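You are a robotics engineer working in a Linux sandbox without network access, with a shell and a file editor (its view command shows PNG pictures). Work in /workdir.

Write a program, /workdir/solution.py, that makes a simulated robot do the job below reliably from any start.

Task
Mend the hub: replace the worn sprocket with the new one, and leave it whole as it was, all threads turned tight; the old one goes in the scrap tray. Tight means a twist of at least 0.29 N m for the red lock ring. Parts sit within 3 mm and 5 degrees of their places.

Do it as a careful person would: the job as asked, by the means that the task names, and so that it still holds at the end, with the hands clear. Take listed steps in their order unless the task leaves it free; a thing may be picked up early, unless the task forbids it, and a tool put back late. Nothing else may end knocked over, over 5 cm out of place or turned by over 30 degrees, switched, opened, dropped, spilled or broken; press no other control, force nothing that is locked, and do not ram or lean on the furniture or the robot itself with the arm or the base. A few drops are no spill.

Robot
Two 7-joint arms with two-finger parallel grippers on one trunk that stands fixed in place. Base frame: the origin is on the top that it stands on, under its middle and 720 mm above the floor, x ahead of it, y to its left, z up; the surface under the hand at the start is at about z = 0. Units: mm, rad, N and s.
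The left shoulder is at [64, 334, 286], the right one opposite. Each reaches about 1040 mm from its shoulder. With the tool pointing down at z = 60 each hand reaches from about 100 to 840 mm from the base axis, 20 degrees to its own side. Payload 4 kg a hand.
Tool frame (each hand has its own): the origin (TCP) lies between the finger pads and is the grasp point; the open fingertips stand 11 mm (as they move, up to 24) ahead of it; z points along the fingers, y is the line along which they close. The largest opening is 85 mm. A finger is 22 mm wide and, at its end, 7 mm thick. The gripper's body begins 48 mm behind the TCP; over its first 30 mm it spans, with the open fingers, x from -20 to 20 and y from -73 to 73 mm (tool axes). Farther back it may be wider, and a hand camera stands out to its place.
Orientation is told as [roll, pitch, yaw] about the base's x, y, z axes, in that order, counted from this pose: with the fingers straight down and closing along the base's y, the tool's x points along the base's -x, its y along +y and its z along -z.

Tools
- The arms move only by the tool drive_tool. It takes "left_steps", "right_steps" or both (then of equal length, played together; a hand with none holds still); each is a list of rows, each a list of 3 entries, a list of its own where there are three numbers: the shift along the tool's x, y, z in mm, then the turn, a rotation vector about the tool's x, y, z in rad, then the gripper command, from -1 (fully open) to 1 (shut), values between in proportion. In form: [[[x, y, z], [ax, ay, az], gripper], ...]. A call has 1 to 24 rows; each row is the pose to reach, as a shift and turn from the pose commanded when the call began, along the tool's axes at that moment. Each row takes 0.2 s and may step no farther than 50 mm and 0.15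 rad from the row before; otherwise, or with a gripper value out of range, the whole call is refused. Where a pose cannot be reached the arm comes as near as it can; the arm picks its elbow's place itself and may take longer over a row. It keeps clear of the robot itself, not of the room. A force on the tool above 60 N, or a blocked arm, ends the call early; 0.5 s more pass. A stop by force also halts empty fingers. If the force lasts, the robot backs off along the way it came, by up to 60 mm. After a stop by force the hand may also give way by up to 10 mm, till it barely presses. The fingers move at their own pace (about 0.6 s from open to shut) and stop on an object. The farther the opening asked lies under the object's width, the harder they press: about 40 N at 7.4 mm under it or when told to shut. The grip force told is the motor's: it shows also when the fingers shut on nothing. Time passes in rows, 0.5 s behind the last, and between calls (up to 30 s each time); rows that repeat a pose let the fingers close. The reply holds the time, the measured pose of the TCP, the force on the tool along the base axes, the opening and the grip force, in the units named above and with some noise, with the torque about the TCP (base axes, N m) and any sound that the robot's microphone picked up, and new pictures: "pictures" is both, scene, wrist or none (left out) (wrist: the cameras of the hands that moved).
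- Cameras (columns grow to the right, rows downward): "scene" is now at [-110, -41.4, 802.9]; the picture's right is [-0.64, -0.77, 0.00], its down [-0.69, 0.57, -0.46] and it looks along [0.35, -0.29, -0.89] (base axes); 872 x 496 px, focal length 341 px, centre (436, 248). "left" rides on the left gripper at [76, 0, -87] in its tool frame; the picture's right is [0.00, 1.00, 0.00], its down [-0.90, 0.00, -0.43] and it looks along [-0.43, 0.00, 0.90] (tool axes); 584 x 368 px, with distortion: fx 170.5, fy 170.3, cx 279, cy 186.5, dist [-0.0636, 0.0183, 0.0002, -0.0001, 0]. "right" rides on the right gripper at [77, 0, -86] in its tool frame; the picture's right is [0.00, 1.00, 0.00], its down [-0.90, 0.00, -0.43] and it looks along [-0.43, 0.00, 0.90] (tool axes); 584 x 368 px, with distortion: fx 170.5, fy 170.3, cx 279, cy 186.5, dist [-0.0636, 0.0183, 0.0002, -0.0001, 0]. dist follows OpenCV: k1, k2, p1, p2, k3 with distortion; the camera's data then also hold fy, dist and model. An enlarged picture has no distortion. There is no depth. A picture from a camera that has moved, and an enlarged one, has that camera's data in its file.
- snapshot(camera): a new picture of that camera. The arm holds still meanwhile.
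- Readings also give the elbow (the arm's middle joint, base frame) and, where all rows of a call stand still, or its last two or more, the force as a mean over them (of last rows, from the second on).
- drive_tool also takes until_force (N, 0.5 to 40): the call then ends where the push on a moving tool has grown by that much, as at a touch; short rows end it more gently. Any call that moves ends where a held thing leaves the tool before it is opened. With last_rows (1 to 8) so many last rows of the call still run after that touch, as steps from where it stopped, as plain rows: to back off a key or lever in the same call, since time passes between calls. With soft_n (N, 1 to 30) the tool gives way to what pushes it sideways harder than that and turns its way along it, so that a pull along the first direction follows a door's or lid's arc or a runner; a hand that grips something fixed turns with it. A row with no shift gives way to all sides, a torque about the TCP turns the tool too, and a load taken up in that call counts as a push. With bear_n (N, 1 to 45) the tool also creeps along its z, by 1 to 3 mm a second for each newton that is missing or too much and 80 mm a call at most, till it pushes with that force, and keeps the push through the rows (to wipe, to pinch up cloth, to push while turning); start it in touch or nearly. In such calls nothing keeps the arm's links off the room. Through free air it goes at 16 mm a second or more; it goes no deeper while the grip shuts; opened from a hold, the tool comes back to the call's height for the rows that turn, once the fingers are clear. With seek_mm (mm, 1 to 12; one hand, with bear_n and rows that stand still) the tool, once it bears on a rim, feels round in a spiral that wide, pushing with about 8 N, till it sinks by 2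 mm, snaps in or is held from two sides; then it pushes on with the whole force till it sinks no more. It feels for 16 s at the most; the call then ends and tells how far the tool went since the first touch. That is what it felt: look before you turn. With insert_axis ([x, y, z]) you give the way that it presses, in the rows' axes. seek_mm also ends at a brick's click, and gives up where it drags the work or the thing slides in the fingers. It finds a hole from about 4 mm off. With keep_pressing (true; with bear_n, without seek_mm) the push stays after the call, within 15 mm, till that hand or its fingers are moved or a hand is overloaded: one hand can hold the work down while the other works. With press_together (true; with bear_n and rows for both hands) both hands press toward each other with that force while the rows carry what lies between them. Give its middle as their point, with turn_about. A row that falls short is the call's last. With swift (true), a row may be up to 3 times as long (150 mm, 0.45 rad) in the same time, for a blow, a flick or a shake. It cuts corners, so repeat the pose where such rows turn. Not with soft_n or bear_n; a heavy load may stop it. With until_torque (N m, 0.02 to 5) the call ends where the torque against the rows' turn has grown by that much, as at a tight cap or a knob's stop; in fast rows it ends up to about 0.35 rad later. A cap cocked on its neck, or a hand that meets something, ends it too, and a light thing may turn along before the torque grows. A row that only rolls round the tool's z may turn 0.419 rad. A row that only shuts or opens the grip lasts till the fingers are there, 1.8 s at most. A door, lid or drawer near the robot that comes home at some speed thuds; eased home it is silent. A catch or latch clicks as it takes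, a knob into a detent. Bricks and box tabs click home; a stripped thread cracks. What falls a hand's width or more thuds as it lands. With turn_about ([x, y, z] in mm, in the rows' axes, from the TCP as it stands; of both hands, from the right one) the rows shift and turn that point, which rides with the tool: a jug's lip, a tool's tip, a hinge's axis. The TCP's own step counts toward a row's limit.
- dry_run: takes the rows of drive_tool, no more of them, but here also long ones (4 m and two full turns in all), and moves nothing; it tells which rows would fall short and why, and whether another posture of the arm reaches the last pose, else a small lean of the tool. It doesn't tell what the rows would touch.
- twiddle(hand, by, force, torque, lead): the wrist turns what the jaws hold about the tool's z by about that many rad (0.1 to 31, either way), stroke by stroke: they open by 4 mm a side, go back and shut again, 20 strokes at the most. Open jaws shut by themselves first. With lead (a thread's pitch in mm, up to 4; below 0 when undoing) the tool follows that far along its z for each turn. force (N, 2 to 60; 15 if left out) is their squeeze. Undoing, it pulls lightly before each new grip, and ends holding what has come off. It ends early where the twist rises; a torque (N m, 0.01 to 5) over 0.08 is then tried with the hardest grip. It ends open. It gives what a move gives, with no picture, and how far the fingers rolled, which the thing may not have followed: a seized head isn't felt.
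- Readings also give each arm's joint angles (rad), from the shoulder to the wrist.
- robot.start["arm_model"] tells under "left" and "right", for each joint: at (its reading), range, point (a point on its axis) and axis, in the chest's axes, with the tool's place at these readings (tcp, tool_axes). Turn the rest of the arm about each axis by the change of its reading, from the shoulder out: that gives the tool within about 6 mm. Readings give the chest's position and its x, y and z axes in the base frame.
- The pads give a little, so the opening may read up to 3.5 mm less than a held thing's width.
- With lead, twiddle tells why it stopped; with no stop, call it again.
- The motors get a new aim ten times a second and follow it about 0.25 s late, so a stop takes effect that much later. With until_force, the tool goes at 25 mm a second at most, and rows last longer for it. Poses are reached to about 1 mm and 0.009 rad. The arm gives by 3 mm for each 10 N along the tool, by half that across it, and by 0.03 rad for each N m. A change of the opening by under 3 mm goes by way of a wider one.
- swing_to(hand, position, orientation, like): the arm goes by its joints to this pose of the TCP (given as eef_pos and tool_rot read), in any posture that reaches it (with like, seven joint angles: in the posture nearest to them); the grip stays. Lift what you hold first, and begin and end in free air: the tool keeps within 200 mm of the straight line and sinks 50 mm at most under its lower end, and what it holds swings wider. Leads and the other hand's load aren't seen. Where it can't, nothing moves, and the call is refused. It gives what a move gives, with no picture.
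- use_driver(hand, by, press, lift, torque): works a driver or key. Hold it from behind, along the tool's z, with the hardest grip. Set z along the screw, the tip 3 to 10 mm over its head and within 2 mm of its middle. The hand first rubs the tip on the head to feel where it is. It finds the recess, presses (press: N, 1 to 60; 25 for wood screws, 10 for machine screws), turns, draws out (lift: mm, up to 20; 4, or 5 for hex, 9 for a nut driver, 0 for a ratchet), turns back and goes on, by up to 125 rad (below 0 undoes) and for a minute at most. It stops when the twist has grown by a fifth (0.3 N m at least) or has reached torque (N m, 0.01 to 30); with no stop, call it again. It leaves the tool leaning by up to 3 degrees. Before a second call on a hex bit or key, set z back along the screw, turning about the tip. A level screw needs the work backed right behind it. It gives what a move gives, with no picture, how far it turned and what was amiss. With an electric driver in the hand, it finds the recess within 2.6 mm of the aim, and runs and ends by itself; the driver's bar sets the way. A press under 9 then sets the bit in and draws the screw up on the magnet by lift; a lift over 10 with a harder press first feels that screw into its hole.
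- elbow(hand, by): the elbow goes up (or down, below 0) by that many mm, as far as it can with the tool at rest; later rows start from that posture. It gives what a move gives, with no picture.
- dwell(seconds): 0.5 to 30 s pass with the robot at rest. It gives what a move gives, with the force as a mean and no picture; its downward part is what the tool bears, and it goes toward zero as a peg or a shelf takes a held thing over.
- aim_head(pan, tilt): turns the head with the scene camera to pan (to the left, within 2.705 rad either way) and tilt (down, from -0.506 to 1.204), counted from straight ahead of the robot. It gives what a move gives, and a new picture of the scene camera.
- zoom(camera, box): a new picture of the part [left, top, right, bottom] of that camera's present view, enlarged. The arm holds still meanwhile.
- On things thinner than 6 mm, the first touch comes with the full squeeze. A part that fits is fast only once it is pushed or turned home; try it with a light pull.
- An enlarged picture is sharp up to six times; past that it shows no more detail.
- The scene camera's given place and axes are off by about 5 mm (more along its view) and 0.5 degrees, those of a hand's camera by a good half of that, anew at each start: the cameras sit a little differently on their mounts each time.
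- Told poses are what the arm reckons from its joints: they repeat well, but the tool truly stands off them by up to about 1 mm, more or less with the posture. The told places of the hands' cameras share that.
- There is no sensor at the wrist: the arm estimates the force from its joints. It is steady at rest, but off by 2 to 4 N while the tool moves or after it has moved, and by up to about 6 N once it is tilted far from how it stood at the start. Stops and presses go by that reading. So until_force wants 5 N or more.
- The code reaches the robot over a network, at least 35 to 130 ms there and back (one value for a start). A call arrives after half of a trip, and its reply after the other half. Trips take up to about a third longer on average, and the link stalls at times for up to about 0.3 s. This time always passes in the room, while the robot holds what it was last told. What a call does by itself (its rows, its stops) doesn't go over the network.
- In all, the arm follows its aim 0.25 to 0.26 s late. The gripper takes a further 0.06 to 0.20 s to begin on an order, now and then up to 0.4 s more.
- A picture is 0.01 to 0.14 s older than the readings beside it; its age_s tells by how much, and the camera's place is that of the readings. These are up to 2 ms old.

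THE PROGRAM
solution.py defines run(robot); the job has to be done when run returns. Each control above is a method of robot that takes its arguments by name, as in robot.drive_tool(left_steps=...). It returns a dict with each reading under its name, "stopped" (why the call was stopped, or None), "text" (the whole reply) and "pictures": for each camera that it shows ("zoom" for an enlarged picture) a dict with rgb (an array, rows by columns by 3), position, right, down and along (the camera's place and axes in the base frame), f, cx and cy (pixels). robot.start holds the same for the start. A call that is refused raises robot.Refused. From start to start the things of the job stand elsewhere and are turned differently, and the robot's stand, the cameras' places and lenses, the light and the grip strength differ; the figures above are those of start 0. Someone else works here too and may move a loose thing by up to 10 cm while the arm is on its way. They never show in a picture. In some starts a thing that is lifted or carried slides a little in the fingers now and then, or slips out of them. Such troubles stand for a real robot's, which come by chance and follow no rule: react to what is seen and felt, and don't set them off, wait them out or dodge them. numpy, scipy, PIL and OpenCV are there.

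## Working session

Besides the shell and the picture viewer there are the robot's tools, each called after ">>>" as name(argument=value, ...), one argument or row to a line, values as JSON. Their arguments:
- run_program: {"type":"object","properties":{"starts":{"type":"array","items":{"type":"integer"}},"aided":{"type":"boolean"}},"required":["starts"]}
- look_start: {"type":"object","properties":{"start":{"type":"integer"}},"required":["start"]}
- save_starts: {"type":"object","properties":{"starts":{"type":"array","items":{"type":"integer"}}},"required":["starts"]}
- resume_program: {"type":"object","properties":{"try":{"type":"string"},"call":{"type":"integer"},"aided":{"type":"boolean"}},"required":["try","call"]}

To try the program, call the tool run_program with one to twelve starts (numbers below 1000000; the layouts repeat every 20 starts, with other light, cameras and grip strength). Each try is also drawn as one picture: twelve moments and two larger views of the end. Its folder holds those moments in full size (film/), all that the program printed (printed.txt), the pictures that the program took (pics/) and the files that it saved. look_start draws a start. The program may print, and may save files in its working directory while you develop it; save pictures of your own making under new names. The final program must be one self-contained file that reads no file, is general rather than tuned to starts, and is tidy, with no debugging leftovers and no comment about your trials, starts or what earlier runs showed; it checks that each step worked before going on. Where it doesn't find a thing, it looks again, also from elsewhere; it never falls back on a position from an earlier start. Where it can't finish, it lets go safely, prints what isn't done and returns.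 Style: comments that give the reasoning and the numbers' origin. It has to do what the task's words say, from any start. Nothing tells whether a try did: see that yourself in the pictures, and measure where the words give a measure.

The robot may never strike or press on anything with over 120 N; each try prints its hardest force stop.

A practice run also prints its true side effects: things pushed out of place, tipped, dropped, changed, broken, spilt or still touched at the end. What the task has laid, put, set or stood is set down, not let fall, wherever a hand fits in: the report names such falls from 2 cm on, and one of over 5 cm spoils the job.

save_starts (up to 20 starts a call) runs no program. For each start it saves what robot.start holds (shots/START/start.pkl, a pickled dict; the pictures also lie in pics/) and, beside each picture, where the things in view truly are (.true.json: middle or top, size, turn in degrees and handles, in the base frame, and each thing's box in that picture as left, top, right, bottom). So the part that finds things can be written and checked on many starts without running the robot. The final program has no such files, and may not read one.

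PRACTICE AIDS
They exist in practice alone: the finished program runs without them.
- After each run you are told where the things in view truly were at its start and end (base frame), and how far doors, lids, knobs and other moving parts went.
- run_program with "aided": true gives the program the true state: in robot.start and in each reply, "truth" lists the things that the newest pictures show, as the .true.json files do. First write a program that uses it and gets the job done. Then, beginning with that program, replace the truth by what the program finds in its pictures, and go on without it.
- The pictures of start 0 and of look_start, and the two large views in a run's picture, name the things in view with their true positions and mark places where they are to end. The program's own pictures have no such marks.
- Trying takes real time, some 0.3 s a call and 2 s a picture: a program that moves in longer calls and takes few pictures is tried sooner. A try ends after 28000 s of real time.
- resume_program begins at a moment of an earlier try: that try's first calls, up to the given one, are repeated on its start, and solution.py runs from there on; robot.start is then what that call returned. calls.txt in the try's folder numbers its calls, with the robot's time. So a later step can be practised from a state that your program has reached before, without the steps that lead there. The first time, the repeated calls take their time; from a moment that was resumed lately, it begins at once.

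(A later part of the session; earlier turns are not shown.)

```bash
cd /workdir/dev; cat src/p3.py src/p4.py
```

```text
# -------------------------------------------------------------------------------------------- arms and room

# The arm of robot.start["arm_model"] in closed form: its joints turn about z and y by turns.
HANDS = ("left", "right")
SHOULDER = {"left": np.array([60.0, 330.0, 286.0]), "right": np.array([60.0, -330.0, 286.0])}
SIGNS = {"left": np.array([-1, 1, 1, 1, 1, 1, 1]), "right": np.array([1, 1, -1, 1, -1, 1, -1])}
UPPER_ARM, FOREARM, WRIST_TO_TCP = 420.8, 314.3, 309.5
LIMITS = np.array([3.05, 2.2, 3.05, 2.53, 3.05, 2.04, 3.05])

# Balls (x, y, z, radius) that cover the hand from the knuckles back, with its two cameras, in the tool frame.
HAND_BALLS = np.array([[0, 50, -55, 23], [0, -50, -55, 23], [0, 0, -85, 38], [0, 0, -125, 42], [0, 0, -170, 47],
                       [0, 0, -215, 47], [0, 0, -260, 50], [76, 0, -95, 25], [50, 25, -155, 30],
                       [50, -25, -155, 30]], float)
# Balls that cover the mast of the head, with its foot, and the column under each shoulder.
MAST_BALLS = np.vstack([np.linspace([0, 0, 90, 38], [-130, 0, 730, 38], 14), [0, 0, 40, 72], [45, 0, 85, 40]])
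COLUMN_BALLS = {hand: np.linspace([x, y, 30, 55], [x, y, z, 55], 5) for hand, (x, y, z) in SHOULDER.items()}


def hinges(first, *angles):
    """The product of turns about z and y by turns, the first about axis number first."""
    axes = np.eye(3)
    for n, angle in enumerate(angles):
        vectors = np.multiply.outer(angle, np.eye(3)[first if n % 2 == 0 else 3 - first])
        axes = axes @ turn(vectors.reshape(-1, 3)).reshape(np.shape(angle) + (3, 3))
    return axes


def forward(hand, joints):
    """Elbow, wrist, TCP and tool axes for joint angles (..., 7)."""
    a = np.moveaxis(joints * SIGNS[hand], -1, 0)
    upper = hinges(2, a[0], a[1])
    fore = upper @ hinges(2, a[2], a[3])
    tool = fore @ hinges(2, a[4], a[5], a[6] + math.pi)
    elbow = SHOULDER[hand] + UPPER_ARM * upper[..., 2]
    wrist = elbow + FOREARM * fore[..., 2]
    return elbow, wrist, wrist + WRIST_TO_TCP * tool[..., 2], tool


def backward(hand, tools, swivel, flip):
    """Joint angles along ways of tool poses (..., n, 4, 4), with the third joint at swivel.

    flip is the sign of the sixth joint. The angles run on without jumps, so they may leave their range.
    """
    x, y, z = np.moveaxis(tools[..., :3, 3] - WRIST_TO_TCP * tools[..., :3, 2] - SHOULDER[hand], -1, 0)
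    a3 = np.full_like(x, swivel * SIGNS[hand][2])
    a4 = np.arccos(np.clip((x * x + y * y + z * z - UPPER_ARM ** 2 - FOREARM ** 2) / (2 * UPPER_ARM * FOREARM), -1, 1))
    aside = FOREARM * np.sin(a4) * np.sin(a3)
    out = np.sqrt(np.maximum(x * x + y * y - aside ** 2, 0))
    a1 = np.arctan2(y, x) - np.arctan2(aside, out)
    a2 = np.arctan2(out, z) - np.arctan2(FOREARM * np.sin(a4) * np.cos(a3), UPPER_ARM + FOREARM * np.cos(a4))
    a4 = np.where(out > 0, a4, math.pi)     # nearer to the shoulder's axis than this swivel can reach
    m = np.swapaxes(hinges(2, a1, a2, a3, a4), -1, -2) @ tools[..., :3, :3] @ turn(math.pi * UP)
    a5 = np.arctan2(flip * m[..., 1, 2], flip * m[..., 0, 2])
    a6 = flip * np.arccos(np.clip(m[..., 2, 2], -1, 1))
    a7 = np.arctan2(flip * m[..., 2, 1], -flip * m[..., 2, 0])
    return np.unwrap(wrap(np.stack([a1, a2, a3, a4, a5, a6, a7], -1) * SIGNS[hand]), axis=-2)


def lifted(hand, joints, height):
    """The posture after the TCP has risen straight up to a height, if it stands lower."""
    tool = pose(*forward(hand, joints)[2:])
    if tool[2, 3] >= height:
        return joints
    tools = np.array([raised(tool, by) for by in np.linspace(0, height - tool[2, 3], 6)])
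    return backward(hand, tools, joints[2], math.copysign(1, joints[5]))[-1]


def joint_room(joints):
    """How far ways (..., n, 7) keep from the joints' ends, a stretched elbow and a straight wrist."""
    ends = (LIMITS - np.abs(joints)).min(-1)
    return np.minimum(ends, np.minimum(joints[..., 3] - 0.3, np.abs(joints[..., 5]) - 0.1)).min(-1)


def arm_balls(hand, joints):
    """Balls (..., 20, 4) that cover hand, forearm and upper arm."""
    elbow, wrist, tcp, axes = (value[..., None, :] if value.shape == np.shape(joints)[:-1] + (3,) else value
                               for value in forward(hand, joints))
    shares = np.linspace(0, 0.8, 5)[:, None]
    middles = np.concatenate([tcp + HAND_BALLS[:, :3] @ np.swapaxes(axes, -1, -2), wrist + shares * (elbow - wrist),
                              elbow + shares * (SHOULDER[hand] - elbow)], -2)
    radii = np.broadcast_to(np.r_[HAND_BALLS[:, 3], [52.0] * 10], middles.shape[:-1])
    return np.concatenate([middles, radii[..., None]], -1)


def gap(balls, others):
    """The least gap between each of balls (..., 4) and any of others (n, 4)."""
    middles = balls[..., :3]
    squares = (middles ** 2).sum(-1)[..., None] + (others[:, :3] ** 2).sum(-1) - 2 * middles @ others[:, :3].T
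    return (np.sqrt(np.maximum(squares, 0)) - others[:, 3]).min(-1) - balls[..., 3]


def blobs(mask, least):
    """The connected patches of a mask that have at least so many cells, thin lines and specks left out."""
    labels, count = ndimage.label(ndimage.binary_opening(mask, np.ones((3, 3))))
    return [labels == n for n in range(1, count + 1) if (labels == n).sum() >= least]


def hull(masks, shape):
    """The convex hull of the given patches together."""
    filled = np.zeros(shape, np.uint8)
    if masks:
        cv2.fillConvexPoly(filled, cv2.convexHull(np.argwhere(np.any(masks, 0))[:, ::-1].astype(np.int32)), 1)
    return filled > 0


class Room:
    """A map from one picture of the head: where the bench is bare, and where something tall or a wall stands.

    known are balls around the robot and the parts; what they hide is neither bare nor an obstacle.
    """
    STEP, HALF, MIDDLE = 10.0, 900.0, np.array([300.0, 0.0, 0.0])
    TALL = 270.0    # all else on the bench counts as high as the leaflet

    def __init__(self, view, hub, known):
        self.cells = grid(self.HALF, self.STEP) + self.MIDDLE
        spots = view.project(self.cells)
        logs = np.log(cv2.GaussianBlur(view.rgb, (0, 0), 1.2) + 8)
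        layers = np.dstack([logs[..., 0] - logs[..., 2], logs[..., 1], np.hypot(*np.gradient(logs.mean(-1)))])
        warmth, light, rough = np.moveaxis(view.sample(layers, spots), -1, 0)
        rays = self.cells - view.pose[:3, 3]
        rays /= np.linalg.norm(rays, axis=-1, keepdims=True)
        sights = known[:, :3] - view.pose[:3, 3]
        hidden = ((sights ** 2).sum(1) - (rays @ sights.T) ** 2 < (known[:, 3] + 18) ** 2).any(-1)
        plain = view.inside(spots) & (rough < 0.03)
        near = np.linalg.norm(self.cells[..., :2] - hub[:2, 3], axis=-1) < 350
        # The bench is the coolest plain surface near the hub; floor, paper and arms are 0.13 or more warmer.
        sample = plain & near & ~hidden
        tint = np.percentile(warmth[sample], 30)
        like = plain & (np.abs(warmth - tint) < 0.07)
        like &= light > np.median(light[sample & like]) - 0.5
        patches = [patch for patch in blobs(like, 40) if (patch & near).any()]
        bare, bench = np.any(patches, 0), hull(patches, like.shape)
        tall = np.zeros_like(bare)
        for patch in blobs(bench & view.inside(spots) & ~like & ~hidden, 100):
            tall |= hull([patch], like.shape)
        wall = hull(blobs(~bench & view.inside(spots) & ~hidden & (warmth > tint + 0.5), 400), like.shape)
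        self.ranges = {name: ndimage.distance_transform_edt(~mask) * self.STEP if mask.any() else
                       np.full(mask.shape, self.HALF) for name, mask in
                       (("bare", ~bare), ("tall", tall), ("wall", wall))}

    def range(self, name, points):
        """The level distance from points to the nearest cell that is not bare, or is tall, or is wall."""
        index = np.rint((points[..., :2] - self.cells[0, 0, :2]) / self.STEP)
        index = np.clip(index, 0, len(self.cells) - 1).astype(int)
        return self.ranges[name][index[..., 0], index[..., 1]]

    def gap(self, balls):
        above = np.maximum(balls[..., 2] - self.TALL, 0)
        return np.minimum(np.hypot(self.range("tall", balls), above), self.range("wall", balls)) - balls[..., 3]


# ---------------------------------------------------------------------------------------------- planning

# Heights of the parts' tops where they belong: the stack on the hub, the new sprocket on its rest, the tray.
ON_HUB = {WORN: 62.0, NEW: 62.0, GUARD: 71.0, RING: 87.0}
AXLE_TOP, AXLE_SHOULDER = 83.0, 81.0
ON_REST, TRAY_FLOOR = 23.0, 4.0
PITCH, THREAD = 1.5, 6.0    # of the ring's thread: its lead in one turn, and its length
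STROKE = 4.4                # of the wrist's 6.1 rad of roll; the rest is room to spare
LEAN = math.radians(30)     # enough for a finger's corner to enter a hole; more is often out of reach
DEPTH = 5.2                 # of that corner under a plate's top: through the sheet and a little more
RING_HOLD = 9.0             # of the TCP over the ring's top: the fingertips stay 5 mm short of what it lies on
TOUCH = 8.0                 # N; the force reading is off by up to 4 N on the move
PROVEN_TWIST = 0.5          # N m: the 0.29 that is asked, and twice what a mean of three readings is off by
DOWN = np.diag([-1.0, 1.0, -1.0])


def finger_reach(opening):
    """How far the fingertips stand ahead of the TCP: they swing on 57.5 mm links, 11 mm ahead when open."""
    return math.sqrt(57.5 ** 2 - (opening / 2 - 5.5) ** 2) - 33.0


def grip_width(part):
    """The opening that is read when the fingers hold the part."""
    return 55.0 if part is RING else part.hole_circle * math.sqrt(3) - 2 * part.hole


def free_width(part):
    """The opening at which the fingers pass the part by 5 mm a side, and still stand free in a plate's holes."""
    return grip_width(part) + 11.0


def grips(part):
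    """The tool poses, in the part's frame, in which it can be gripped.

    The ring is taken from above by its rim.
    A plate is wider than the gripper opens. The hand leans, puts the lower corner of each
    finger into one of two big holes that lie 120 degrees apart, and squeezes the web between
    them. That line passes close to the plate's middle, and the camera looks straight down on the bore.
    """
    if part is RING:
        return [level((0, 0), 0, n * SIXTH / 2) @ pose(RING_HOLD * UP, DOWN) for n in range(12)]
    axes = turn([0, -LEAN, 0]) @ turn(math.pi * UP) @ DOWN
    # The finger's section with the plate's top reaches farther ahead of the corner than behind it.
    corner = np.array([-part.hole_circle / 2 - 0.8 * DEPTH / math.tan(2 * LEAN), 0, -DEPTH])
    grip = pose(corner + axes @ [11.0, 0, -finger_reach(grip_width(part))], axes)
    return [level((0, 0), 0, n * SIXTH) @ grip for n in range(6)]


def rolled(tool, angles):
    return np.array([tool @ nudge([0, 0, 0, 0, 0, angle]) for angle in angles])


class Planner:
    """Knows where things are, and rates ways of the hands by their room to the joints' ends and to obstacles."""
    SWIVELS = (0.0, 0.5, -0.5, 1.0, -1.0)

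    def __init__(self):
        self.room = None
        self.hub = None         # the guard's pose as it was found on the hub
        self.at = {}            # the last seen pose of each part and of the tray
        self.joints = {}        # the posture of each arm while it waits
        self.failed = []        # (hand, tool pose) of what did not work
        self.bumps = []         # (x, y, radius, top) of what was felt where the bench seemed bare
        self.kept = None        # the place on the bench that is kept for the guard

    def on_hub(self, part):
        return apart(self.at[part], self.hub) < 8 and tilt_of(self.at[part]) < 0.25

    def posts(self, but=()):
        """Upright cylinders (x, y, radius, top) around the things on the bench."""
        plates = any(self.on_hub(part) for part in (WORN, NEW, GUARD) if part not in but)
        posts = [[*self.hub[:2, 3], 82.0 if plates else 45.0, AXLE_TOP], [*self.hub[:2, 3], 100.0, 22.0]]
        posts += [[*at[:2, 3], part.radius, at[2, 3] + part.radius * math.sin(tilt_of(at))]
                  for part, at in self.at.items() if part not in but]
        return np.array(posts + self.bumps)

    def gaps(self, hand, joints):
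        """An arm's least gaps along ways of joint angles (..., n, 7): to the things around, and to the robot."""
        other = HANDS[hand == "left"]
        balls, posts = arm_balls(hand, joints), self.posts()
        aside = np.linalg.norm(balls[..., None, :2] - posts[:, :2], axis=-1) - posts[:, 2]
        over = np.hypot(np.maximum(aside, 0), np.maximum(balls[..., 2:3] - posts[:, 3], 0)).min(-1) - balls[..., 3]
        body = gap(balls, np.vstack([MAST_BALLS, COLUMN_BALLS[other], arm_balls(other, self.joints[other])]))
        # The parts' places are known to a few mm, so a third of the room will do there.
        return (np.minimum(self.room.gap(balls), over * 3).min((-1, -2)),
                np.minimum(body.min((-1, -2)), gap(balls[..., :13, :], COLUMN_BALLS[hand]).min((-1, -2))))

    def rate(self, hand, tools, swivel, flip):
        """The cost of ways of tool poses (..., n, 4, 4): 0 with room to spare, infinite where they don't go."""
        joints = backward(hand, tools, swivel, flip)
        spare, (things, robot) = joint_room(joints), self.gaps(hand, joints)
        cost = (1 - np.minimum(spare / 0.4, 1)) ** 2 + 2 * (1 - np.minimum(np.minimum(things, robot) / 60, 1)) ** 2
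        for failed_hand, tool in self.failed:
            if failed_hand == hand:
                same = (np.abs(tools - tool)[..., :3, :] < [0.25, 0.25, 0.25, 40]).all((-1, -2))
                cost = cost + 0.6 * same.any(-1)
        # The balls are wider than the robot, and the arm keeps clear of it by itself, so they may overlap a little.
        return np.where((spare > 0.02) & (things > 5) & (robot > -20), cost, np.inf)

    def routes(self, hand, start, goal):
        """Lists of postures that lead the empty hand from over one posture to over another, the best first.

        It crosses by the joints, as low as leaves room to spare; the long way leads through the arm's rest.
        """
        found = []
        for vias, height in itertools.product(([], [self.joints[hand]]), (160.0, 260.0, 360.0, 460.0)):
            stations = [lifted(hand, start, height), *vias, lifted(hand, goal, height)]
            across = np.vstack([np.linspace(a, b, 24) for a, b in zip(stations, stations[1:])])
            fingers = np.insert(forward(hand, across)[2], 3, 50.0, axis=-1)
            things, robot = self.gaps(hand, across)
            things = min(things, self.room.gap(fingers).min(), 3 * (fingers[:, 2].min() - 120))
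            if things > 0 and (height == 160 or joint_room(np.array(stations)) > 0):
                found.append((height / 200 + 5 * len(vias) - min(things, robot + 20, 50), stations))
        return [stations for _, stations in sorted(found, key=lambda route: route[0])]

    def options(self, tools, handicaps):
        """All (cost, hand, number of the way, swivel, flip) for ways of tool poses, the cheapest first."""
        found = [(cost + 0.15 * abs(swivel) + 0.3 * (flip < 0) + handicap, hand, n, swivel, flip)
                 for hand, handicap in handicaps.items() for swivel in self.SWIVELS for flip in (1, -1)
                 for n, cost in enumerate(self.rate(hand, tools, swivel, flip)) if cost < np.inf]
        return sorted(found)

    def spots(self, part):
        """Places to put a part by, on bare bench and away from the other things, with a cost each."""
        cells, posts = self.room.cells[::2, ::2].reshape(-1, 3), self.posts(but=[part])
        if part is RING and self.on_hub(GUARD):
            posts = np.vstack([posts, [*self.kept[:2, 3], GUARD.radius + 15, 0]])
        free = (np.linalg.norm(cells[:, None, :2] - posts[:, :2], axis=-1) - posts[:, 2]).min(1)
        free = np.minimum(free, self.room.range("bare", cells)) - max(part.radius, 55.0)
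        costs = np.linalg.norm(cells[:, :2] - self.hub[:2, 3], axis=1) / 400 + (1 - np.minimum(free / 50, 1))
        found = []
        for n in np.argsort(costs):
            if free[n] > 12 and all(np.linalg.norm(cells[n] - cell) > 70 for cell, _ in found):
                found.append((cells[n], costs[n]))
                if len(found) == 24:
                    break
        return found

    def goals(self, part, place):
        """The poses in which a part may be put on the "hub", in the "tray" or on the "bench", and their costs."""
        if place == "hub":
            count = 12 if part is RING else 6
            top = ON_HUB[part] + THREAD * (part is RING)
            # Any sixth of a turn fits the pins; the guard goes back as it was if the arm allows it.
            return (np.array([level(self.hub[:2, 3], top, yaw_of(self.hub) + n * 2 * math.pi / count)
                              for n in range(count)]), 1.5 * (np.arange(count) > 0) * (part is GUARD))
        spots = self.spots(part) if place == "bench" else [(self.at[TRAY][:2, 3], 0.0)]
        if not spots:
            raise Trouble(f"there is no bare bench for the {part.name}")
        top = part.height + TRAY_FLOOR * (place == "tray")
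        return (np.array([level(xy, top, n * SIXTH / 3) for xy, _ in spots for n in range(18)]),
                np.repeat([cost for _, cost in spots], 18))

    def carries(self, part, start, goals):
        """Ways of a part from start to each goal (goals, 14, 4, 4) and their costs.

        They run straight and level, and as low as the things on the way allow, so that a slip is a short fall.
        """
        shares, posts = np.linspace(0, 1, 12), self.posts(but=[part])
        moves = goals[:, :2, 3] - start[:2, 3]
        turns = wrap(np.arctan2(goals[:, 1, 0], goals[:, 0, 0]) - yaw_of(start))
        xy = start[:2, 3] + shares[:, None] * moves[:, None]
        near = np.linalg.norm(xy[..., None, :] - posts[:, :2], axis=-1) < posts[:, 2] + part.radius + 25
        need = np.maximum((near * posts[:, 3]).max(-1), TRAY.height) + 15 + part.height
        spans = np.abs(shares - shares[:, None]) * np.linalg.norm(moves, axis=1)[:, None, None]
        ways = np.tile(np.eye(4), xy.shape[:2] + (1, 1))
        ways[..., :3, :3] = hinges(2, yaw_of(start) + np.outer(turns, shares))
        ways[..., :2, 3], ways[..., 2, 3] = xy, (need[:, None] - 1.5 * spans).max(-1)
        balls = np.insert(apply(ways, part.radius * around(10)), 3, 0.0, axis=-1)
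        clear = np.minimum(self.room.gap(balls), gap(balls, np.vstack([MAST_BALLS, *COLUMN_BALLS.values()])))
        # Where the part lies and where it belongs there is room for it, however tight.
        clear = clear[:, 1:-1].min((1, 2))
        costs = np.where(clear > 5, (1 - np.minimum(clear / 40, 1)) ** 2 + 0.15 * np.abs(turns), np.inf)
        return np.concatenate([np.tile(start, (len(goals), 1, 1, 1)), ways, goals[:, None]], 1), costs

    def plan_take(self, part, place, handicaps):
        """The hand, grip, swivel and flip with which a part is best taken to a place, and its goal there; or None."""
        start, holds = self.at[part], grips(part)
        goals, goal_costs = self.goals(part, place)
        ways, way_costs = self.carries(part, start, goals)
        tools = np.array([[start @ grip, raised(start @ grip, 60)] for grip in holds])
        least, best = np.inf, None
        for cost, hand, n, swivel, flip in self.options(tools, handicaps)[:24 if place == "bench" else None]:
            if cost + goal_costs.min() < least:
                totals = cost + self.rate(hand, ways @ holds[n], swivel, flip) + goal_costs + way_costs
                if totals.min() < least:
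                    least, best = totals.min(), (hand, holds[n], swivel, flip, goals[totals.argmin()])
        return best
```

```bash
cd /workdir/dev; cat src/p5.py
```

```text
# ------------------------------------------------------------------------------------- moving and looking

class Body(Planner):
    """Moves the hands and finds the parts."""

    def __init__(self, robot):
        super().__init__()
        self.robot, self.state = robot, dict(robot.start)
        self.hand = None                            # the one hand that is away from its rest
        self.opening = dict.fromkeys(HANDS, 85.0)   # as last asked
        self.aim = None                             # the working hand's pose as last asked; rows count from it
        self.lenses = {camera: View(picture) for camera, picture in robot.start["pictures"].items()}
        self.riding = {hand: inverse(self.tool(hand)) @ self.lenses[hand].told for hand in HANDS}
        self.mounts = {}                            # of the cameras that have been calibrated

    def call(self, control, **arguments):
        try:
            reply = getattr(self.robot, control)(**arguments)
        except self.robot.Refused as refusal:
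            raise Trouble(f"{control} was refused: {refusal}") from None
        self.state.update(reply)
        trace(self, control, arguments, reply)  #DBG
        return reply

    def tool(self, hand=None):
        hand = hand or self.hand
        return pose(self.state[hand + "_eef_pos"],
                    Rotation.from_euler("xyz", self.state[hand + "_tool_rot"]).as_matrix() @ DOWN)

    def angles(self, hand=None):
        return np.array(self.state[(hand or self.hand) + "_joint angles"])

    def rows(self, moves, hand=None):
        """The argument of drive_tool for moves of six numbers each."""
        hand = hand or self.hand
        grip = 1 - 2 * self.opening[hand] / 85
        return {hand + "_steps": [[list(map(float, move[:3])), list(map(float, move[3:])), grip] for move in moves]}

    def play(self, moves, **options):
        """Plays up to 24 moves; tells whether they were ended by the force asked."""
        stop = self.call("drive_tool", **self.rows(moves), **options)["stopped"]
        self.aim = self.aim @ nudge(moves[-1])
        miss = np.abs(six(inverse(self.tool()) @ self.aim))
        short = np.any(miss > [8, 8, 8, 0.06, 0.06, 0.06])
        if stop or short:
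            self.aim = self.tool()
            if not (stop and options and "asked" in stop):
                raise Trouble(stop or "the arm falls short of a pose")
        return bool(stop)

    def drive(self, *tools, step=30.0, **options):
        """Moves the tool in straight lines through poses, by step mm a row; tells whether it touched."""
        way = [self.aim]
        for tool in tools:
            move = six(inverse(way[-1]) @ tool)
            # The turn keeps pace with the shift as for a point 350 mm from the TCP.
            count = math.ceil(max(np.linalg.norm(move[:3]), 350 * np.linalg.norm(move[3:]), 1e-3) / step)
            way += [way[-1] @ nudge(move * (n + 1) / count) for n in range(count)]
        return any(self.play([six(inverse(self.aim) @ tool) for tool in way[first:first + 24]], **options)
                   for first in range(1, len(way), 24))

    def roll(self, angle, step=0.4, pitch=0.0):
        """Turns the tool about its z, by step a row, following a thread of that pitch."""
        count = math.ceil(abs(angle) / step)
        self.play(np.outer(np.arange(1, count + 1) * angle / count, [0, 0, pitch / (2 * math.pi), 0, 0, 1]))

    def set_fingers(self, opening):
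        """Opens or shuts the hand and gives the width that it reads then."""
        self.opening[self.hand] = opening
        self.play(np.zeros((2, 6)))
        return self.state[self.hand + "_gripper_width"]

    def retract(self):
        """Draws both hands up and back to their shoulders, out of the head's view and each other's way."""
        rows = {}
        for hand in HANDS:
            tool = self.tool(hand)
            out = (tool[:3, 3] - SHOULDER[hand]) * [1, 1, 0]
            rest = SHOULDER[hand] * [1, 1, 0] + 260 * out / np.linalg.norm(out) + 480 * UP
            rows.update(self.rows(np.linspace(0, np.r_[apply(inverse(tool), rest), 0, 0, 0], 21)[1:], hand))
        self.call("drive_tool", **rows)
        self.joints = {hand: self.angles(hand) for hand in HANDS}

    def swing(self, joints):
        position, axes = forward(self.hand, joints)[2:]
        stop = self.call("swing_to", hand=self.hand, position=position.tolist(), like=joints.tolist(),
                         orientation=Rotation.from_matrix(axes @ DOWN).as_euler("xyz").tolist())["stopped"]
        self.aim = self.tool()
        if stop:
            raise Trouble(stop)

    def travel(self, goal):
        """Brings the empty hand to a posture: straight up, across by the joints, and straight down."""
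        for choice in range(3):
            for stations in self.routes(self.hand, self.angles(), goal)[choice:choice + 1]:
                log('travel', forward(self.hand, stations[-1])[2], len(stations), goal)  #DBG
                with contextlib.suppress(Trouble):
                    rise = forward(self.hand, stations[0])[2][2] - self.tool()[2, 3]
                    if rise > 10:
                        self.drive(raised(self.aim, rise), step=40)
                    for a, b in zip(stations, stations[1:]):
                        # In swings of up to 1.5 rad the arm keeps to the way that was checked.
                        for joints in np.linspace(a, b, math.ceil(np.abs(b - a)[:6].max() / 1.5 + 1e-6) + 1)[1:]:
                            self.swing(joints)
                    self.drive(pose(*forward(self.hand, goal)[2:]), step=40)
                    return
                log('TRAVEL FAILED')  #DBG
        raise Trouble(f"the {self.hand} hand has no clear way")

    def use(self, hand):
        """Makes a hand, or none, the working one; the one that worked before goes to its rest."""
        if self.hand != hand:
            if self.hand:
                self.travel(self.joints[self.hand])
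            self.hand, self.aim = hand, hand and self.tool(hand)

    def reach(self, hand, tool, swivel, flip):
        """Brings a hand over a pose, high enough to see the part and all around it."""
        self.use(hand)
        self.travel(backward(hand, raised(tool, max(160 - tool[2, 3], 40))[None], swivel, flip)[0])

    def snapshot(self, camera):
        picture = self.call("snapshot", camera=camera)["pictures"][camera]
        self.lenses[camera] = View(picture, self.mounts.get(camera, np.eye(4)))
        return self.lenses[camera]

    def zoom(self, camera, at, radius):
        """An enlarged picture of the disc of that radius about a pose."""
        lens, mount = copy.copy(self.lenses[camera]), self.mounts.get(camera, np.eye(4))
        if camera in HANDS:
            lens.pose = self.tool(camera) @ self.riding[camera] @ mount
        spots = lens.project(apply(at, radius * around(12)))
        half = np.clip((np.ptp(spots, axis=0) / lens.size).max(), 1 / 6, 1) * lens.size / 2
        middle = np.clip((spots.min(0) + spots.max(0)) / 2, half, lens.size - half)
        box = np.r_[middle - half, middle + half].tolist()
        return View(self.call("zoom", camera=camera, box=box)["pictures"]["zoom"], mount)

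    def in_tray(self, at):
        return TRAY in self.at and np.abs(apply(inverse(self.at[TRAY]), at[:3, 3])[:2]).max() < 90

    def tops(self, part, at):
        """The heights that a part's top can have where it lies flat."""
        if part is TRAY or apart(at, self.hub) > 8:
            return [part.height + TRAY_FLOOR * (part is not TRAY and self.in_tray(at))] + [ON_REST] * (part is NEW)
        return [ON_HUB[part]] + [ON_HUB[RING] + THREAD] * (part is RING)

    def measure(self, camera, part, guess):
        """The pose of a part that lies within 25 mm of a guess, or None if it is not seen there."""
        view = self.zoom(camera, guess, part.radius + 20)
        found = recognise(view, part, [guess, *search(view, part, [guess], 25, 1.25 if camera in HANDS else 2.0)])
        if found is None:
            return None
        # Its direction is surer than its distance, so a part that lies flat is slid along the line of sight
        # to its known height. From the head the distance is off by up to 20 mm.
        top = min(self.tops(part, found), key=lambda z: abs(z - found[2, 3])) if camera in HANDS else guess[2, 3]
        if tilt_of(found) < 0.09 and abs(found[2, 3] - top) < (4.5 if camera in HANDS else 30):
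            ray = found[:3, 3] - view.pose[:3, 3]
            found = level(found[:3, 3] + ray * (top - found[2, 3]) / ray[2], top, yaw_of(found))
        log('measure', camera, part.name, show(found), truth(self, part, found))  #DBG
        return aligned(found, guess, part) if found[2, 3] > part.height - 8 else None

    def sight(self, camera, part, planes, half):
        """Searches a new picture for a part on some planes, within half of their origins; None if in vain."""
        guesses = search(self.snapshot(camera), part, planes, half, 4.0 if part is TRAY else 2.5, count=4)
        return next((at for at in (self.measure(camera, part, guess) for guess in guesses) if at is not None), None)

    def nearby(self, part):
        """Planes about a part's last place, at the heights and slopes at which it can come to lie on the things."""
        xy = self.at[part][:2, 3]
        if part is TRAY:
            return [level(xy, TRAY.height)]
        slopes = np.vstack([np.zeros(3), 0.3 * around(8), 0.6 * around(12)])
        return [level(xy, z) @ pose(axes=turn(slope)) for z in np.arange(part.height, 110, 19) for slope in slopes]

    def locate(self, part):
        """Measures a part with the working hand's camera, also if it was moved by up to 130 mm; gives how far."""
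        old = self.at[part]
        found = self.measure(self.hand, part, old)
        if found is None:
            found = self.sight(self.hand, part, self.nearby(part), 130)
        if found is None:
            raise Lost(part)
        self.at[part] = aligned(found, old, part)
        return np.linalg.norm(apply(self.at[part], part.face) - apply(old, part.face), axis=1).max()

    def scan(self, part, tops):
        """Searches the whole bench for a part with the head, which turns further where that is in vain."""
        pan, tilt = self.robot.start["head pan, tilt"]
        for aside in (None, 0.0, 0.5, -0.5, 1.0, -1.0):
            if aside is not None:
                self.call("aim_head", pan=float(np.clip(pan + aside, -2.7, 2.7)), tilt=min(tilt, 1.2))
            found = self.sight("scene", part, [level((450, 0), top) for top in tops], 650)
            if found is None and part in self.at:
                found = self.sight("scene", part, self.nearby(part), 130)
            if found is not None:
                self.at[part] = found
                return
        raise Trouble(f"the {part.name} is nowhere to be seen")

    def calibrate(self, hand, part):
        """Finds how a hand's camera sits on its mount, from three views of a plate that lies flat."""
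        at = self.at[part]
        aims = [at @ pose(axes=axes) @ nudge([0, 0, -130, 0, 0, n * SIXTH / 2])
                for axes in [DOWN] + [grip[:3, :3] for grip in grips(part)] for n in range(12)]
        options = self.options(np.array([rolled(aim, np.linspace(0, 4, 9)) for aim in aims]), {hand: 0.0})
        if not options:
            raise Trouble(f"the {hand} hand cannot look at the {part.name}")
        _, _, n, swivel, flip = min(options, key=lambda option: option[0] + 0.2 * (option[2] >= 12))
        self.use(hand)
        self.travel(backward(hand, aims[n][None], swivel, flip)[0])
        self.locate(part)
        views = [self.zoom(hand, self.at[part], part.radius + 20)]
        for _ in range(2):
            self.roll(2.0)
            views.append(self.zoom(hand, self.at[part], part.radius + 20))
        fits = [recognise(view, part, search(view, part, [self.at[part]], 20, 1.25)) for view in views]
        if all(found is not None for found in fits):
            mount, flat = fit_mount(views, part, fits, level(self.at[part][:2, 3], at[2, 3], yaw_of(self.at[part])))
            log('calibrate', hand, six(mount) * [1, 1, 1, 57, 57, 57], show(flat), truth(self, part, flat))  #DBG
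            if np.linalg.norm(mount[:3, 3]) < 12:   # four times what a camera is said to be off by
                self.mounts[hand], self.at[part] = mount, flat
                return
        self.failed.append((hand, aims[n]))
        raise Trouble(f"the {hand} camera's views of the {part.name} disagree")
```

```bash
cd /workdir/dev; cat src/p6.py; cat dbg.py
```

```text
# ----------------------------------------------------------------------------------------------- the job

class Job(Body):
    """The steps of the repair."""

    def __init__(self, robot):
        super().__init__(robot)
        self.load = None    # the part in the working hand
        self.held = None    # its pose in the tool frame

    def survey(self):
        """Finds the parts and the free room with the head, and then the hub's exact place with a hand."""
        self.scan(GUARD, [ON_HUB[GUARD]])
        view, self.hub = self.lenses["scene"], self.at[GUARD]
        self.at.update({part: raised(self.hub, ON_HUB[part] - ON_HUB[GUARD]) for part in (WORN, RING)})
        self.scan(NEW, [ON_REST])
        self.scan(TRAY, [TRAY.height])
        things = [[*self.at[part][:2, 3], z, radius]
                  for part, z, radius in ((GUARD, 40, 100), (NEW, 15, 80), (TRAY, 12, 130))]
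        self.room = Room(view, self.hub, np.vstack([things, MAST_BALLS, *COLUMN_BALLS.values(),
                                                    *(arm_balls(hand, self.joints[hand]) for hand in HANDS)]))
        self.calibrate(self.plan_strokes(-1)[0], GUARD)
        # What the head was off by at the hub, it was off by everywhere.
        shift, self.hub = self.at[GUARD][:3, 3] - self.hub[:3, 3], self.at[GUARD]
        self.mounts["scene"] = inverse(view.told) @ pose(shift) @ view.pose
        self.room.cells += shift
        self.at.update({part: pose(shift) @ self.at[part] for part in (NEW, TRAY)})
        self.at.update({part: raised(self.hub, ON_HUB[part] - ON_HUB[GUARD]) for part in (WORN, RING)})
        # The guard needs more room than the ring, so it has the first choice of a place.
        plan = self.plan_take(GUARD, "bench", self.handicaps())
        if plan is None:
            raise Trouble("there is no room on the bench for the chain guard")
        self.kept = plan[-1]

    def handicaps(self):
        """A change of hands costs time, and more so while the other's camera is not calibrated."""
        return {hand: 0.3 * (hand != self.hand) + 0.4 * (hand not in self.mounts) for hand in HANDS}

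    def prepare(self, hand, part):
        """Calibrates a hand's camera before its first use, on the guard if the hand gets there."""
        if hand not in self.mounts:
            try:
                self.calibrate(hand, GUARD)
            except Trouble:
                self.calibrate(hand, GUARD if part is RING else part)

    # ---- taking and putting

    def grasp(self, part, tool, opening):
        """Lowers the open fingers from just above a pose to it, and shuts them on the part."""
        corners = apply(tool, np.array([[x, 0, finger_reach(grip_width(part))] for x in (-11, 11)]))
        tool = raised(tool, max(-corners[:, 2].min(), 0))       # a thin part lies flat on the bench
        self.drive(raised(tool, 14 if part is RING else 7), step=15)
        if self.drive(tool, step=3.5, until_force=TOUCH) and self.tool()[2, 3] > tool[2, 3] + 2:
            raise Trouble(f"the fingers came down on top of the {part.name}")
        self.squeeze(part, opening)

    def squeeze(self, part, opening):
        width = self.set_fingers(opening)
        log('width', part.name, width)  #DBG
        if abs(width - grip_width(part)) > 4:
            raise Trouble(f"the fingers missed the {part.name}")

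    def take(self, part, place):
        """Grips a part so that it can be brought to its place."""
        if part is RING and self.on_hub(RING):
            self.unscrew()
        else:
            # Where no grip will do for the whole way, the part is first put by, and taken anew from there.
            plan = self.plan_take(part, place, self.handicaps()) or self.plan_take(part, "bench", self.handicaps())
            if plan is None:
                raise Trouble(f"no hand gets at the {part.name}")
            hand, grip, swivel, flip, _ = plan
            log('take', part.name, hand, show(self.at[part] @ grip), swivel, flip)  #DBG
            self.prepare(hand, part)
            self.reach(hand, self.at[part] @ grip, swivel, flip)
            self.set_fingers(free_width(part))
            # Someone may move the part while the arm is on its way, so look once more from close by.
            for height in (30, 0):
                if self.locate(part) > 30:
                    raise Trouble(f"the {part.name} has been moved")
                if height:
                    self.drive(raised(self.at[part] @ grip, height))
            self.grasp(part, self.at[part] @ grip, 0.0)
        self.load, self.held = part, inverse(self.tool()) @ self.at[part]

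    def carry(self, *poses, **options):
        """Moves the load through poses; tells whether it touched something."""
        try:
            return self.drive(*(at @ inverse(self.held) for at in poses), **options)
        finally:
            self.at[self.load] = self.tool() @ self.held

    def holding(self):
        return self.state[self.hand + "_gripper_width"] > grip_width(self.load) - 6

    def check_load(self):
        """Measures how the load sits in the fingers, as it may have slid."""
        part, expected = self.load, self.tool() @ self.held
        view = self.zoom(self.hand, expected, part.radius + 10)
        # It can slide across the line between the fingers, and tip about that line.
        tipped = [self.tool() @ nudge([0, 0, 12, 0, angle, 0]) @ pose(-12 * UP) @ self.held
                  for angle in np.linspace(-0.45, 0.45, 7)]
        found = recognise(view, part, [expected, *search(view, part, tipped, 15, 1.25, count=2)])
        if found is None or not self.holding():
            raise Trouble(f"the {part.name} is not seen in the fingers")
        self.at[part] = aligned(found, expected, part)
        log('load', part.name, show(found), 'slid', six(inverse(expected) @ self.at[part]) * [1, 1, 1, 57, 57, 57], truth(self, part, found))  #DBG
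        self.held = inverse(self.tool()) @ self.at[part]

    def choose_way(self, place):
        """The poses of the load on its best way to a place, of those that the arm says it can follow."""
        goals, goal_costs = self.goals(self.load, place)
        ways, way_costs = self.carries(self.load, self.at[self.load], goals)
        tools, joints = ways @ inverse(self.held), self.angles()
        # The arm shifts its elbow as it needs to, but not far: the present swivel and half of it are rated.
        costs = goal_costs + way_costs + np.min([self.rate(self.hand, tools[:, 2:], share * joints[2], np.sign(joints[5]))
                                                 for share in (1.0, 0.5, 0.0)], 0)
        for n in np.argsort(costs)[:8]:
            if costs[n] < np.inf:
                rows = self.rows([six(inverse(self.aim) @ tool) for tool in tools[n, 1:]])
                if self.hand + " hand would fall short" not in self.call("dry_run", **rows):
                    log('way', place, show(ways[n, -1]), costs[n])  #DBG
                    return ways[n]
        raise Trouble(f"the {self.load.name} cannot be brought to the {place} in this grip")

    def aim_at_hub(self, goal):
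        """Corrects a goal on the hub by a look from where the load was seen, so that the camera's errors cancel."""
        mark, at = (GUARD, self.hub) if self.load is RING else (AXLE, level(self.hub[:2, 3], AXLE_SHOULDER))
        found, share = fit(self.zoom(self.hand, at, mark.radius + 12), mark, at, SLIDE)
        log('aim', mark.name, found[:2, 3] - self.hub[:2, 3], 'share %.2f' % share)  #DBG
        return level(found[:2, 3], goal[2, 3], yaw_of(goal)) if share > SEEN and apart(found, at) < 4 else goal

    def put(self, place):
        """Carries the load to a place and lowers it till it touches; lets go only where it then sits right."""
        part = self.load
        # The pins leave a plate 2.6 degrees of play either way, so later tries turn it by about that.
        for twist in (0.0, 0.0, 0.03, -0.03, 0.0):
            way = self.choose_way(place)
            if self.carry(way[1], step=5, until_force=25):
                raise Trouble(f"the {part.name} does not come free")
            self.check_load()
            self.carry(*way[2:-1], step=22)
            self.check_load()
            goal = way[-1] @ level((0, 0), 0, twist)
            if place == "hub":
                goal = self.aim_at_hub(goal)
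            elif place == "tray":
                if self.locate(TRAY) > 15:
                    continue
                goal = level(self.at[TRAY][:2, 3], goal[2, 3], yaw_of(goal))
            clear = AXLE_TOP + 4 if place == "hub" else TRAY.height + 5
            self.carry(level(goal[:2, 3], clear + part.height, yaw_of(goal)), step=15)
            # The arm gives by 3 mm for 10 N, so the aim lies that much deeper than the seat.
            self.carry(raised(goal, -3.0), step=2.5, until_force=TOUCH)
            log('down', show(self.at[part]), 'over goal %.1f' % (self.at[part][2, 3] - goal[2, 3]))  #DBG
            if self.at[part][2, 3] < goal[2, 3] + 3.0:
                self.at[part] = goal
                return self.release()
            if place == "bench":
                self.bumps.append([*goal[:2, 3], part.radius, TRAY.height])
        raise Trouble(f"the {part.name} does not go down at the {place}")

    def release(self):
        part, self.load = self.load, None
        self.set_fingers(free_width(part))
        self.drive(raised(self.aim, 18), step=6)
        self.drive(raised(self.aim, 45))

    def lies_at(self, part, place):
        at = self.at[part]
        if place == "hub":
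            low, high = ON_HUB[part] - 4, ON_HUB[part] + (THREAD + 3 if part is RING else 1)
            return self.on_hub(part) and low < at[2, 3] < high and tilt_of(at) < 0.07
        if place == "tray":
            return self.in_tray(at) and at[2, 3] < part.height + TRAY_FLOOR + 4 and tilt_of(at) < 0.07
        return apart(at, self.hub) > part.radius + 90

    def move(self, part, place):
        """Brings a part to the "hub", the "tray" or the "bench", and sees that it lies there."""
        if not self.lies_at(part, place):
            self.take(part, place)
            self.put(place)
            self.locate(part)
            if not self.lies_at(part, place):
                raise Trouble(f"the {part.name} does not lie right at the {place}")

    # ---- the thread

    def plan_strokes(self, sense):
        """The hand, first tool pose, swivel and flip for strokes on the ring; sense is 1 to tighten, -1 to undo."""
        ring = level(self.hub[:2, 3], self.at[RING][2, 3], yaw_of(self.hub))
        ways = np.array([rolled(ring @ grip, np.linspace(0, sense * STROKE, 9)) for grip in grips(RING)])
        options = self.options(ways, self.handicaps())
        if not options:
            raise Trouble("no hand can turn the lock ring")
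        _, hand, n, swivel, flip = options[0]
        return hand, ways[n, 0], swivel, flip

    def strokes(self, sense, count):
        """Before each of so many strokes, sets the open fingers around the ring with the wrist wound back."""
        hand, first, swivel, flip = self.plan_strokes(sense)
        self.prepare(hand, RING)
        self.reach(hand, first, swivel, flip)
        self.set_fingers(free_width(RING))
        self.drive(raised(first, 40))
        # The guard is bigger than the ring and so tells the axle's place better, as this hand reckons it.
        self.locate(GUARD)
        if not self.lies_at(GUARD, "hub"):
            raise Trouble("the chain guard does not sit on the hub")
        first[:2, 3] = self.at[GUARD][:2, 3]
        for n in range(count):
            first[2, 3] = self.at[RING][2, 3] + RING_HOLD
            if n == 0:
                self.drive(raised(first, 16), step=15)
                if self.drive(first, step=4, until_force=TOUCH):
                    raise Trouble("the fingers came down on top of the lock ring")
            else:
                self.set_fingers(free_width(RING))
                self.roll(-self.rolled_since(first, sense))
                self.drive(first)
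            yield n

    def rolled_since(self, first, sense):
        """The tool's roll from a pose, which lies between a little under 0 and a stroke in that sense."""
        return sense * (wrap(sense * yaw_of(inverse(first) @ self.aim) - STROKE / 2) + STROKE / 2)

    def follow(self, angle):
        """Books a turn of the ring, which goes down as it is tightened."""
        top = np.clip(self.at[RING][2, 3] - angle * PITCH / (2 * math.pi), ON_HUB[RING], ON_HUB[RING] + THREAD)
        self.at[RING] = level(self.hub[:2, 3], top)

    def unscrew(self):
        """Undoes the ring till a light pull lifts it, and ends holding it."""
        for _ in self.strokes(-1, 12):
            self.squeeze(RING, 0.0)
            self.roll(-STROKE, pitch=PITCH)
            self.follow(-STROKE)
            if self.at[RING][2, 3] > ON_HUB[RING] + THREAD - 0.5:
                low = self.aim
                if not self.drive(raised(low, 7), step=2, until_force=TOUCH + 2):
                    self.at[RING] = raised(self.at[RING], self.tool()[2, 3] - low[2, 3])
                    return
                self.drive(low)
        raise Trouble("the lock ring does not come off")

    def twist(self):
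        """Turns on by a small step and reads the torque against that; a reading is off by about 0.1 N m."""
        self.roll(0.025)
        return self.state[self.hand + "_wrist_torque"][2]

    def prove(self):
        """Turns the ring on in small steps with the hardest grip; tells whether it bore the proving twist.

        What the open fingers read is the reading's offset. The pads slip early on the corners of the ring's
        twelve flats, so the steps go on till they have passed a whole flat (0.52 rad) and some more.
        """
        offset = np.mean([self.twist() for _ in range(3)])
        self.squeeze(RING, 0.0)
        twists = [0.0, 0.0]
        while len(twists) < 34 and np.mean(twists[-3:]) < PROVEN_TWIST:
            twists.append(self.twist() - offset)
        log('twists', offset, np.round(twists, 2))  #DBG
        # Pads that stay shut off a flat would push the ring back.
        self.set_fingers(free_width(RING))
        return np.mean(twists[-3:]) >= PROVEN_TWIST

    def tighten(self):
        """Screws the ring home; tells whether it is tight. Six strokes take it there unless the pads slip."""
        for _ in self.strokes(1, 10):
            start = self.aim
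            if self.at[RING][2, 3] < ON_HUB[RING] + 0.1 and self.prove():
                return True
            # Asked 3 mm under the ring's width, the pads press lightly, and slip at the seat before they do harm.
            self.squeeze(RING, grip_width(RING) - 4)
            self.roll(STROKE - self.rolled_since(start, 1), 0.3, PITCH)
            self.follow(STROKE)
        self.set_fingers(free_width(RING))
        return False

    def fit_ring(self):
        """Sets the ring on and tightens it; one that does not take, or jams above its seat, comes off again."""
        self.move(RING, "hub")
        tight = self.tighten()
        self.drive(raised(self.aim, 40))
        self.locate(RING)
        if not tight or self.at[RING][2, 3] > ON_HUB[RING] + THREAD / 2:
            self.move(RING, "bench")
            raise Trouble("the lock ring does not go tight on its seat")

    # ---- when something goes wrong

    def let_go(self):
        """Frees the hand without a fall: what it holds is set down on the bench, or at worst right below."""
        if self.hand is None:
            return
        self.failed.append((self.hand, self.tool()))
        if self.load and self.holding():
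            with contextlib.suppress(Trouble):
                self.put("bench")
        if self.load and self.holding():
            with contextlib.suppress(Trouble):
                self.carry(raised(self.at[self.load], -self.at[self.load][2, 3]), step=4, until_force=TOUCH)
        # Fingers that may stand in a plate's holes must not open wider than these.
        self.load = None
        self.set_fingers(max(self.opening[self.hand], free_width(WORN)))
        self.drive(raised(self.aim, max(160 - self.aim[2, 3], 0)), step=10, until_force=25)

    def find_again(self, part):
        """Looks for a part from where the hand is, and else with the head, the hand out of the way."""
        if self.hand in self.mounts and apart(self.tool(), self.at[part]) < 200:
            for rise in (0, 90):
                with contextlib.suppress(Trouble):
                    self.drive(raised(self.aim, rise))
                    return self.locate(part)
        self.use(None)
        self.scan(part, [part.height] + [ON_REST] * (part is NEW) + [ON_HUB[part]] * (part in ON_HUB))

    def insist(self, step, part, *arguments):
        """Does a step; after a mishap it frees the hand, finds the part anew and tries again."""
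        for tries_left in reversed(range(7)):
            try:
                return step(*arguments)
            except Trouble as trouble:
                log('TROUBLE', trouble)  #DBG
                print('trouble at %.0f s:' % self.state['time'], trouble)  #DBG
                self.let_go()
                if not tries_left:
                    raise
                lost = trouble.part if isinstance(trouble, Lost) else None
                for thing in dict.fromkeys([lost, part]):
                    if thing and self.room:
                        self.find_again(thing)


def run(robot):
    job = Job(robot)
    steps = [("find the parts", job.survey, None)]
    steps += [(f"bring the {part.name} to the {place}", job.move, part, part, place) for part, place in
              ((RING, "bench"), (GUARD, "bench"), (WORN, "tray"), (NEW, "hub"), (GUARD, "hub"))]
    steps += [("screw the lock ring on tight", job.fit_ring, RING)]
    try:
        job.retract()
        while steps:
            log('STEP', steps[0][0])  #DBG
            job.insist(*steps[0][1:])
            steps.pop(0)
        print("The hub is mended.")
    except Trouble as trouble:
        print(f"Stopped: {trouble}. Not done: {'; '.join(step[0] for step in steps)}.")
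    with contextlib.suppress(Trouble):
        job.use(None)
    print('time %.0f' % job.state['time'])  #DBG


LOG = open('log.txt', 'w')
np.set_printoptions(precision=2, suppress=True, linewidth=200)
def log(*a): print(*a, file=LOG, flush=True)
def show(at): return '%s yaw %.1f tilt %s' % (at[:3, 3].round(1), math.degrees(yaw_of(at)), np.degrees(at[:2, 2]).round(1))
def trace(self, control, arguments, reply):
    self.count = getattr(self, 'count', 0) + 1
    h, s = self.hand or 'left', self.state
    if control in ('drive_tool', 'swing_to'):
        log('   #%d %.1f' % (self.count, s['time']), control[:5], len(arguments.get(h + '_steps', [])), h[0], s[h + '_eef_pos'], s[h + '_tool_rot'], 'F', s[h + '_force'],
            'Tz', s[h + '_wrist_torque'][2], 'w', s[h + '_gripper_width'], s[h + '_gripper_force'], np.round(s[h + '_joint angles'], 2) if control == 'swing_to' or len(arguments.get(h + '_steps', [])) > 8 else '',
            (reply.get('stopped') or '')[:90], [x for x in reply['text'].split('\n') if 'sound' in x or 'micro' in x or 'hear' in x] or '')
    elif control == 'dry_run' and 'short' in reply['text']: log('   #%d dry' % self.count, reply['text'][:200])
    elif control in ('zoom', 'snapshot', 'aim_head'): log('   #%d' % self.count, control, arguments.get('camera'))
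def truth(self, part, found):
    for t in self.state.get('truth') or []:
        if part.name in t['name'] and 'centre' in t:
            return 'ERR %s yaw %.1f true tilt %s' % ((apply(found, np.array([0, 0, -part.height / 2])) - t['centre']).round(1), math.degrees(wrap(yaw_of(found) - math.radians(t['yaw']), part.period)) if part.period else 0, t['tilt'])
    return ''
_trace = trace
def trace(self, control, arguments, reply):
    _trace(self, control, arguments, reply)
    if self.state['time'] > LIMIT: raise RuntimeError('watchdog')
LIMIT = 750
```

```bash
cd /workdir/runs; grep -n "TROUBLE\|STEP\|TRAVEL FAILED" 014_start65/log.txt | head -50; echo; grep -n "twists" 014_*/log.txt | cut -c1-260
```

```text
2:STEP find the parts
32:STEP bring the lock ring to the bench
98:STEP bring the chain guard to the bench
153:STEP bring the worn sprocket to the tray
228:STEP bring the new sprocket to the hub
270:STEP bring the chain guard to the hub
322:STEP screw the lock ring on tight
327:TRAVEL FAILED
330:TRAVEL FAILED
334:TRAVEL FAILED
335:TROUBLE the left hand has no clear way
347:TRAVEL FAILED
351:TRAVEL FAILED
355:TRAVEL FAILED
356:TROUBLE the left hand has no clear way
368:TRAVEL FAILED
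372:TRAVEL FAILED
376:TRAVEL FAILED
377:TROUBLE the left hand has no clear way
389:TRAVEL FAILED
393:TRAVEL FAILED
397:TRAVEL FAILED
398:TROUBLE the left hand has no clear way
410:TRAVEL FAILED
414:TRAVEL FAILED
418:TRAVEL FAILED
419:TROUBLE the left hand has no clear way
431:TRAVEL FAILED
435:TRAVEL FAILED
439:TRAVEL FAILED
440:TROUBLE the left hand has no clear way
452:TRAVEL FAILED
456:TRAVEL FAILED
460:TRAVEL FAILED
461:TROUBLE the left hand has no clear way

014_start63/log.txt:370:twists 0.10333333333333333 [ 0.    0.    0.55  0.5   0.43  0.37  0.39  0.48  0.17  0.33 -0.13  0.14  0.18  0.01  0.49  0.63  0.96]
014_start64/log.txt:368:twists -0.01 [0.   0.   0.8  0.84]
014_start74/log.txt:354:twists 0.08666666666666667 [0.   0.   0.48 0.54 0.58]
014_start75/log.txt:356:twists -0.12333333333333334 [ 0.    0.    0.29  0.01 -0.07  0.02  0.3   0.6   0.76]
014_start76/log.txt:387:twists -0.03 [0.   0.   0.2  0.08 0.01 0.04 0.11 0.44 0.43 0.47 0.52 0.48 0.65]
014_start79/log.txt:368:twists 0.01333333333333333 [ 0.    0.    0.06 -0.06 -0.06  0.12  0.21  0.31  0.38  0.4   0.44  0.36  0.55  0.55  0.39  0.43  0.62  0.54]
```

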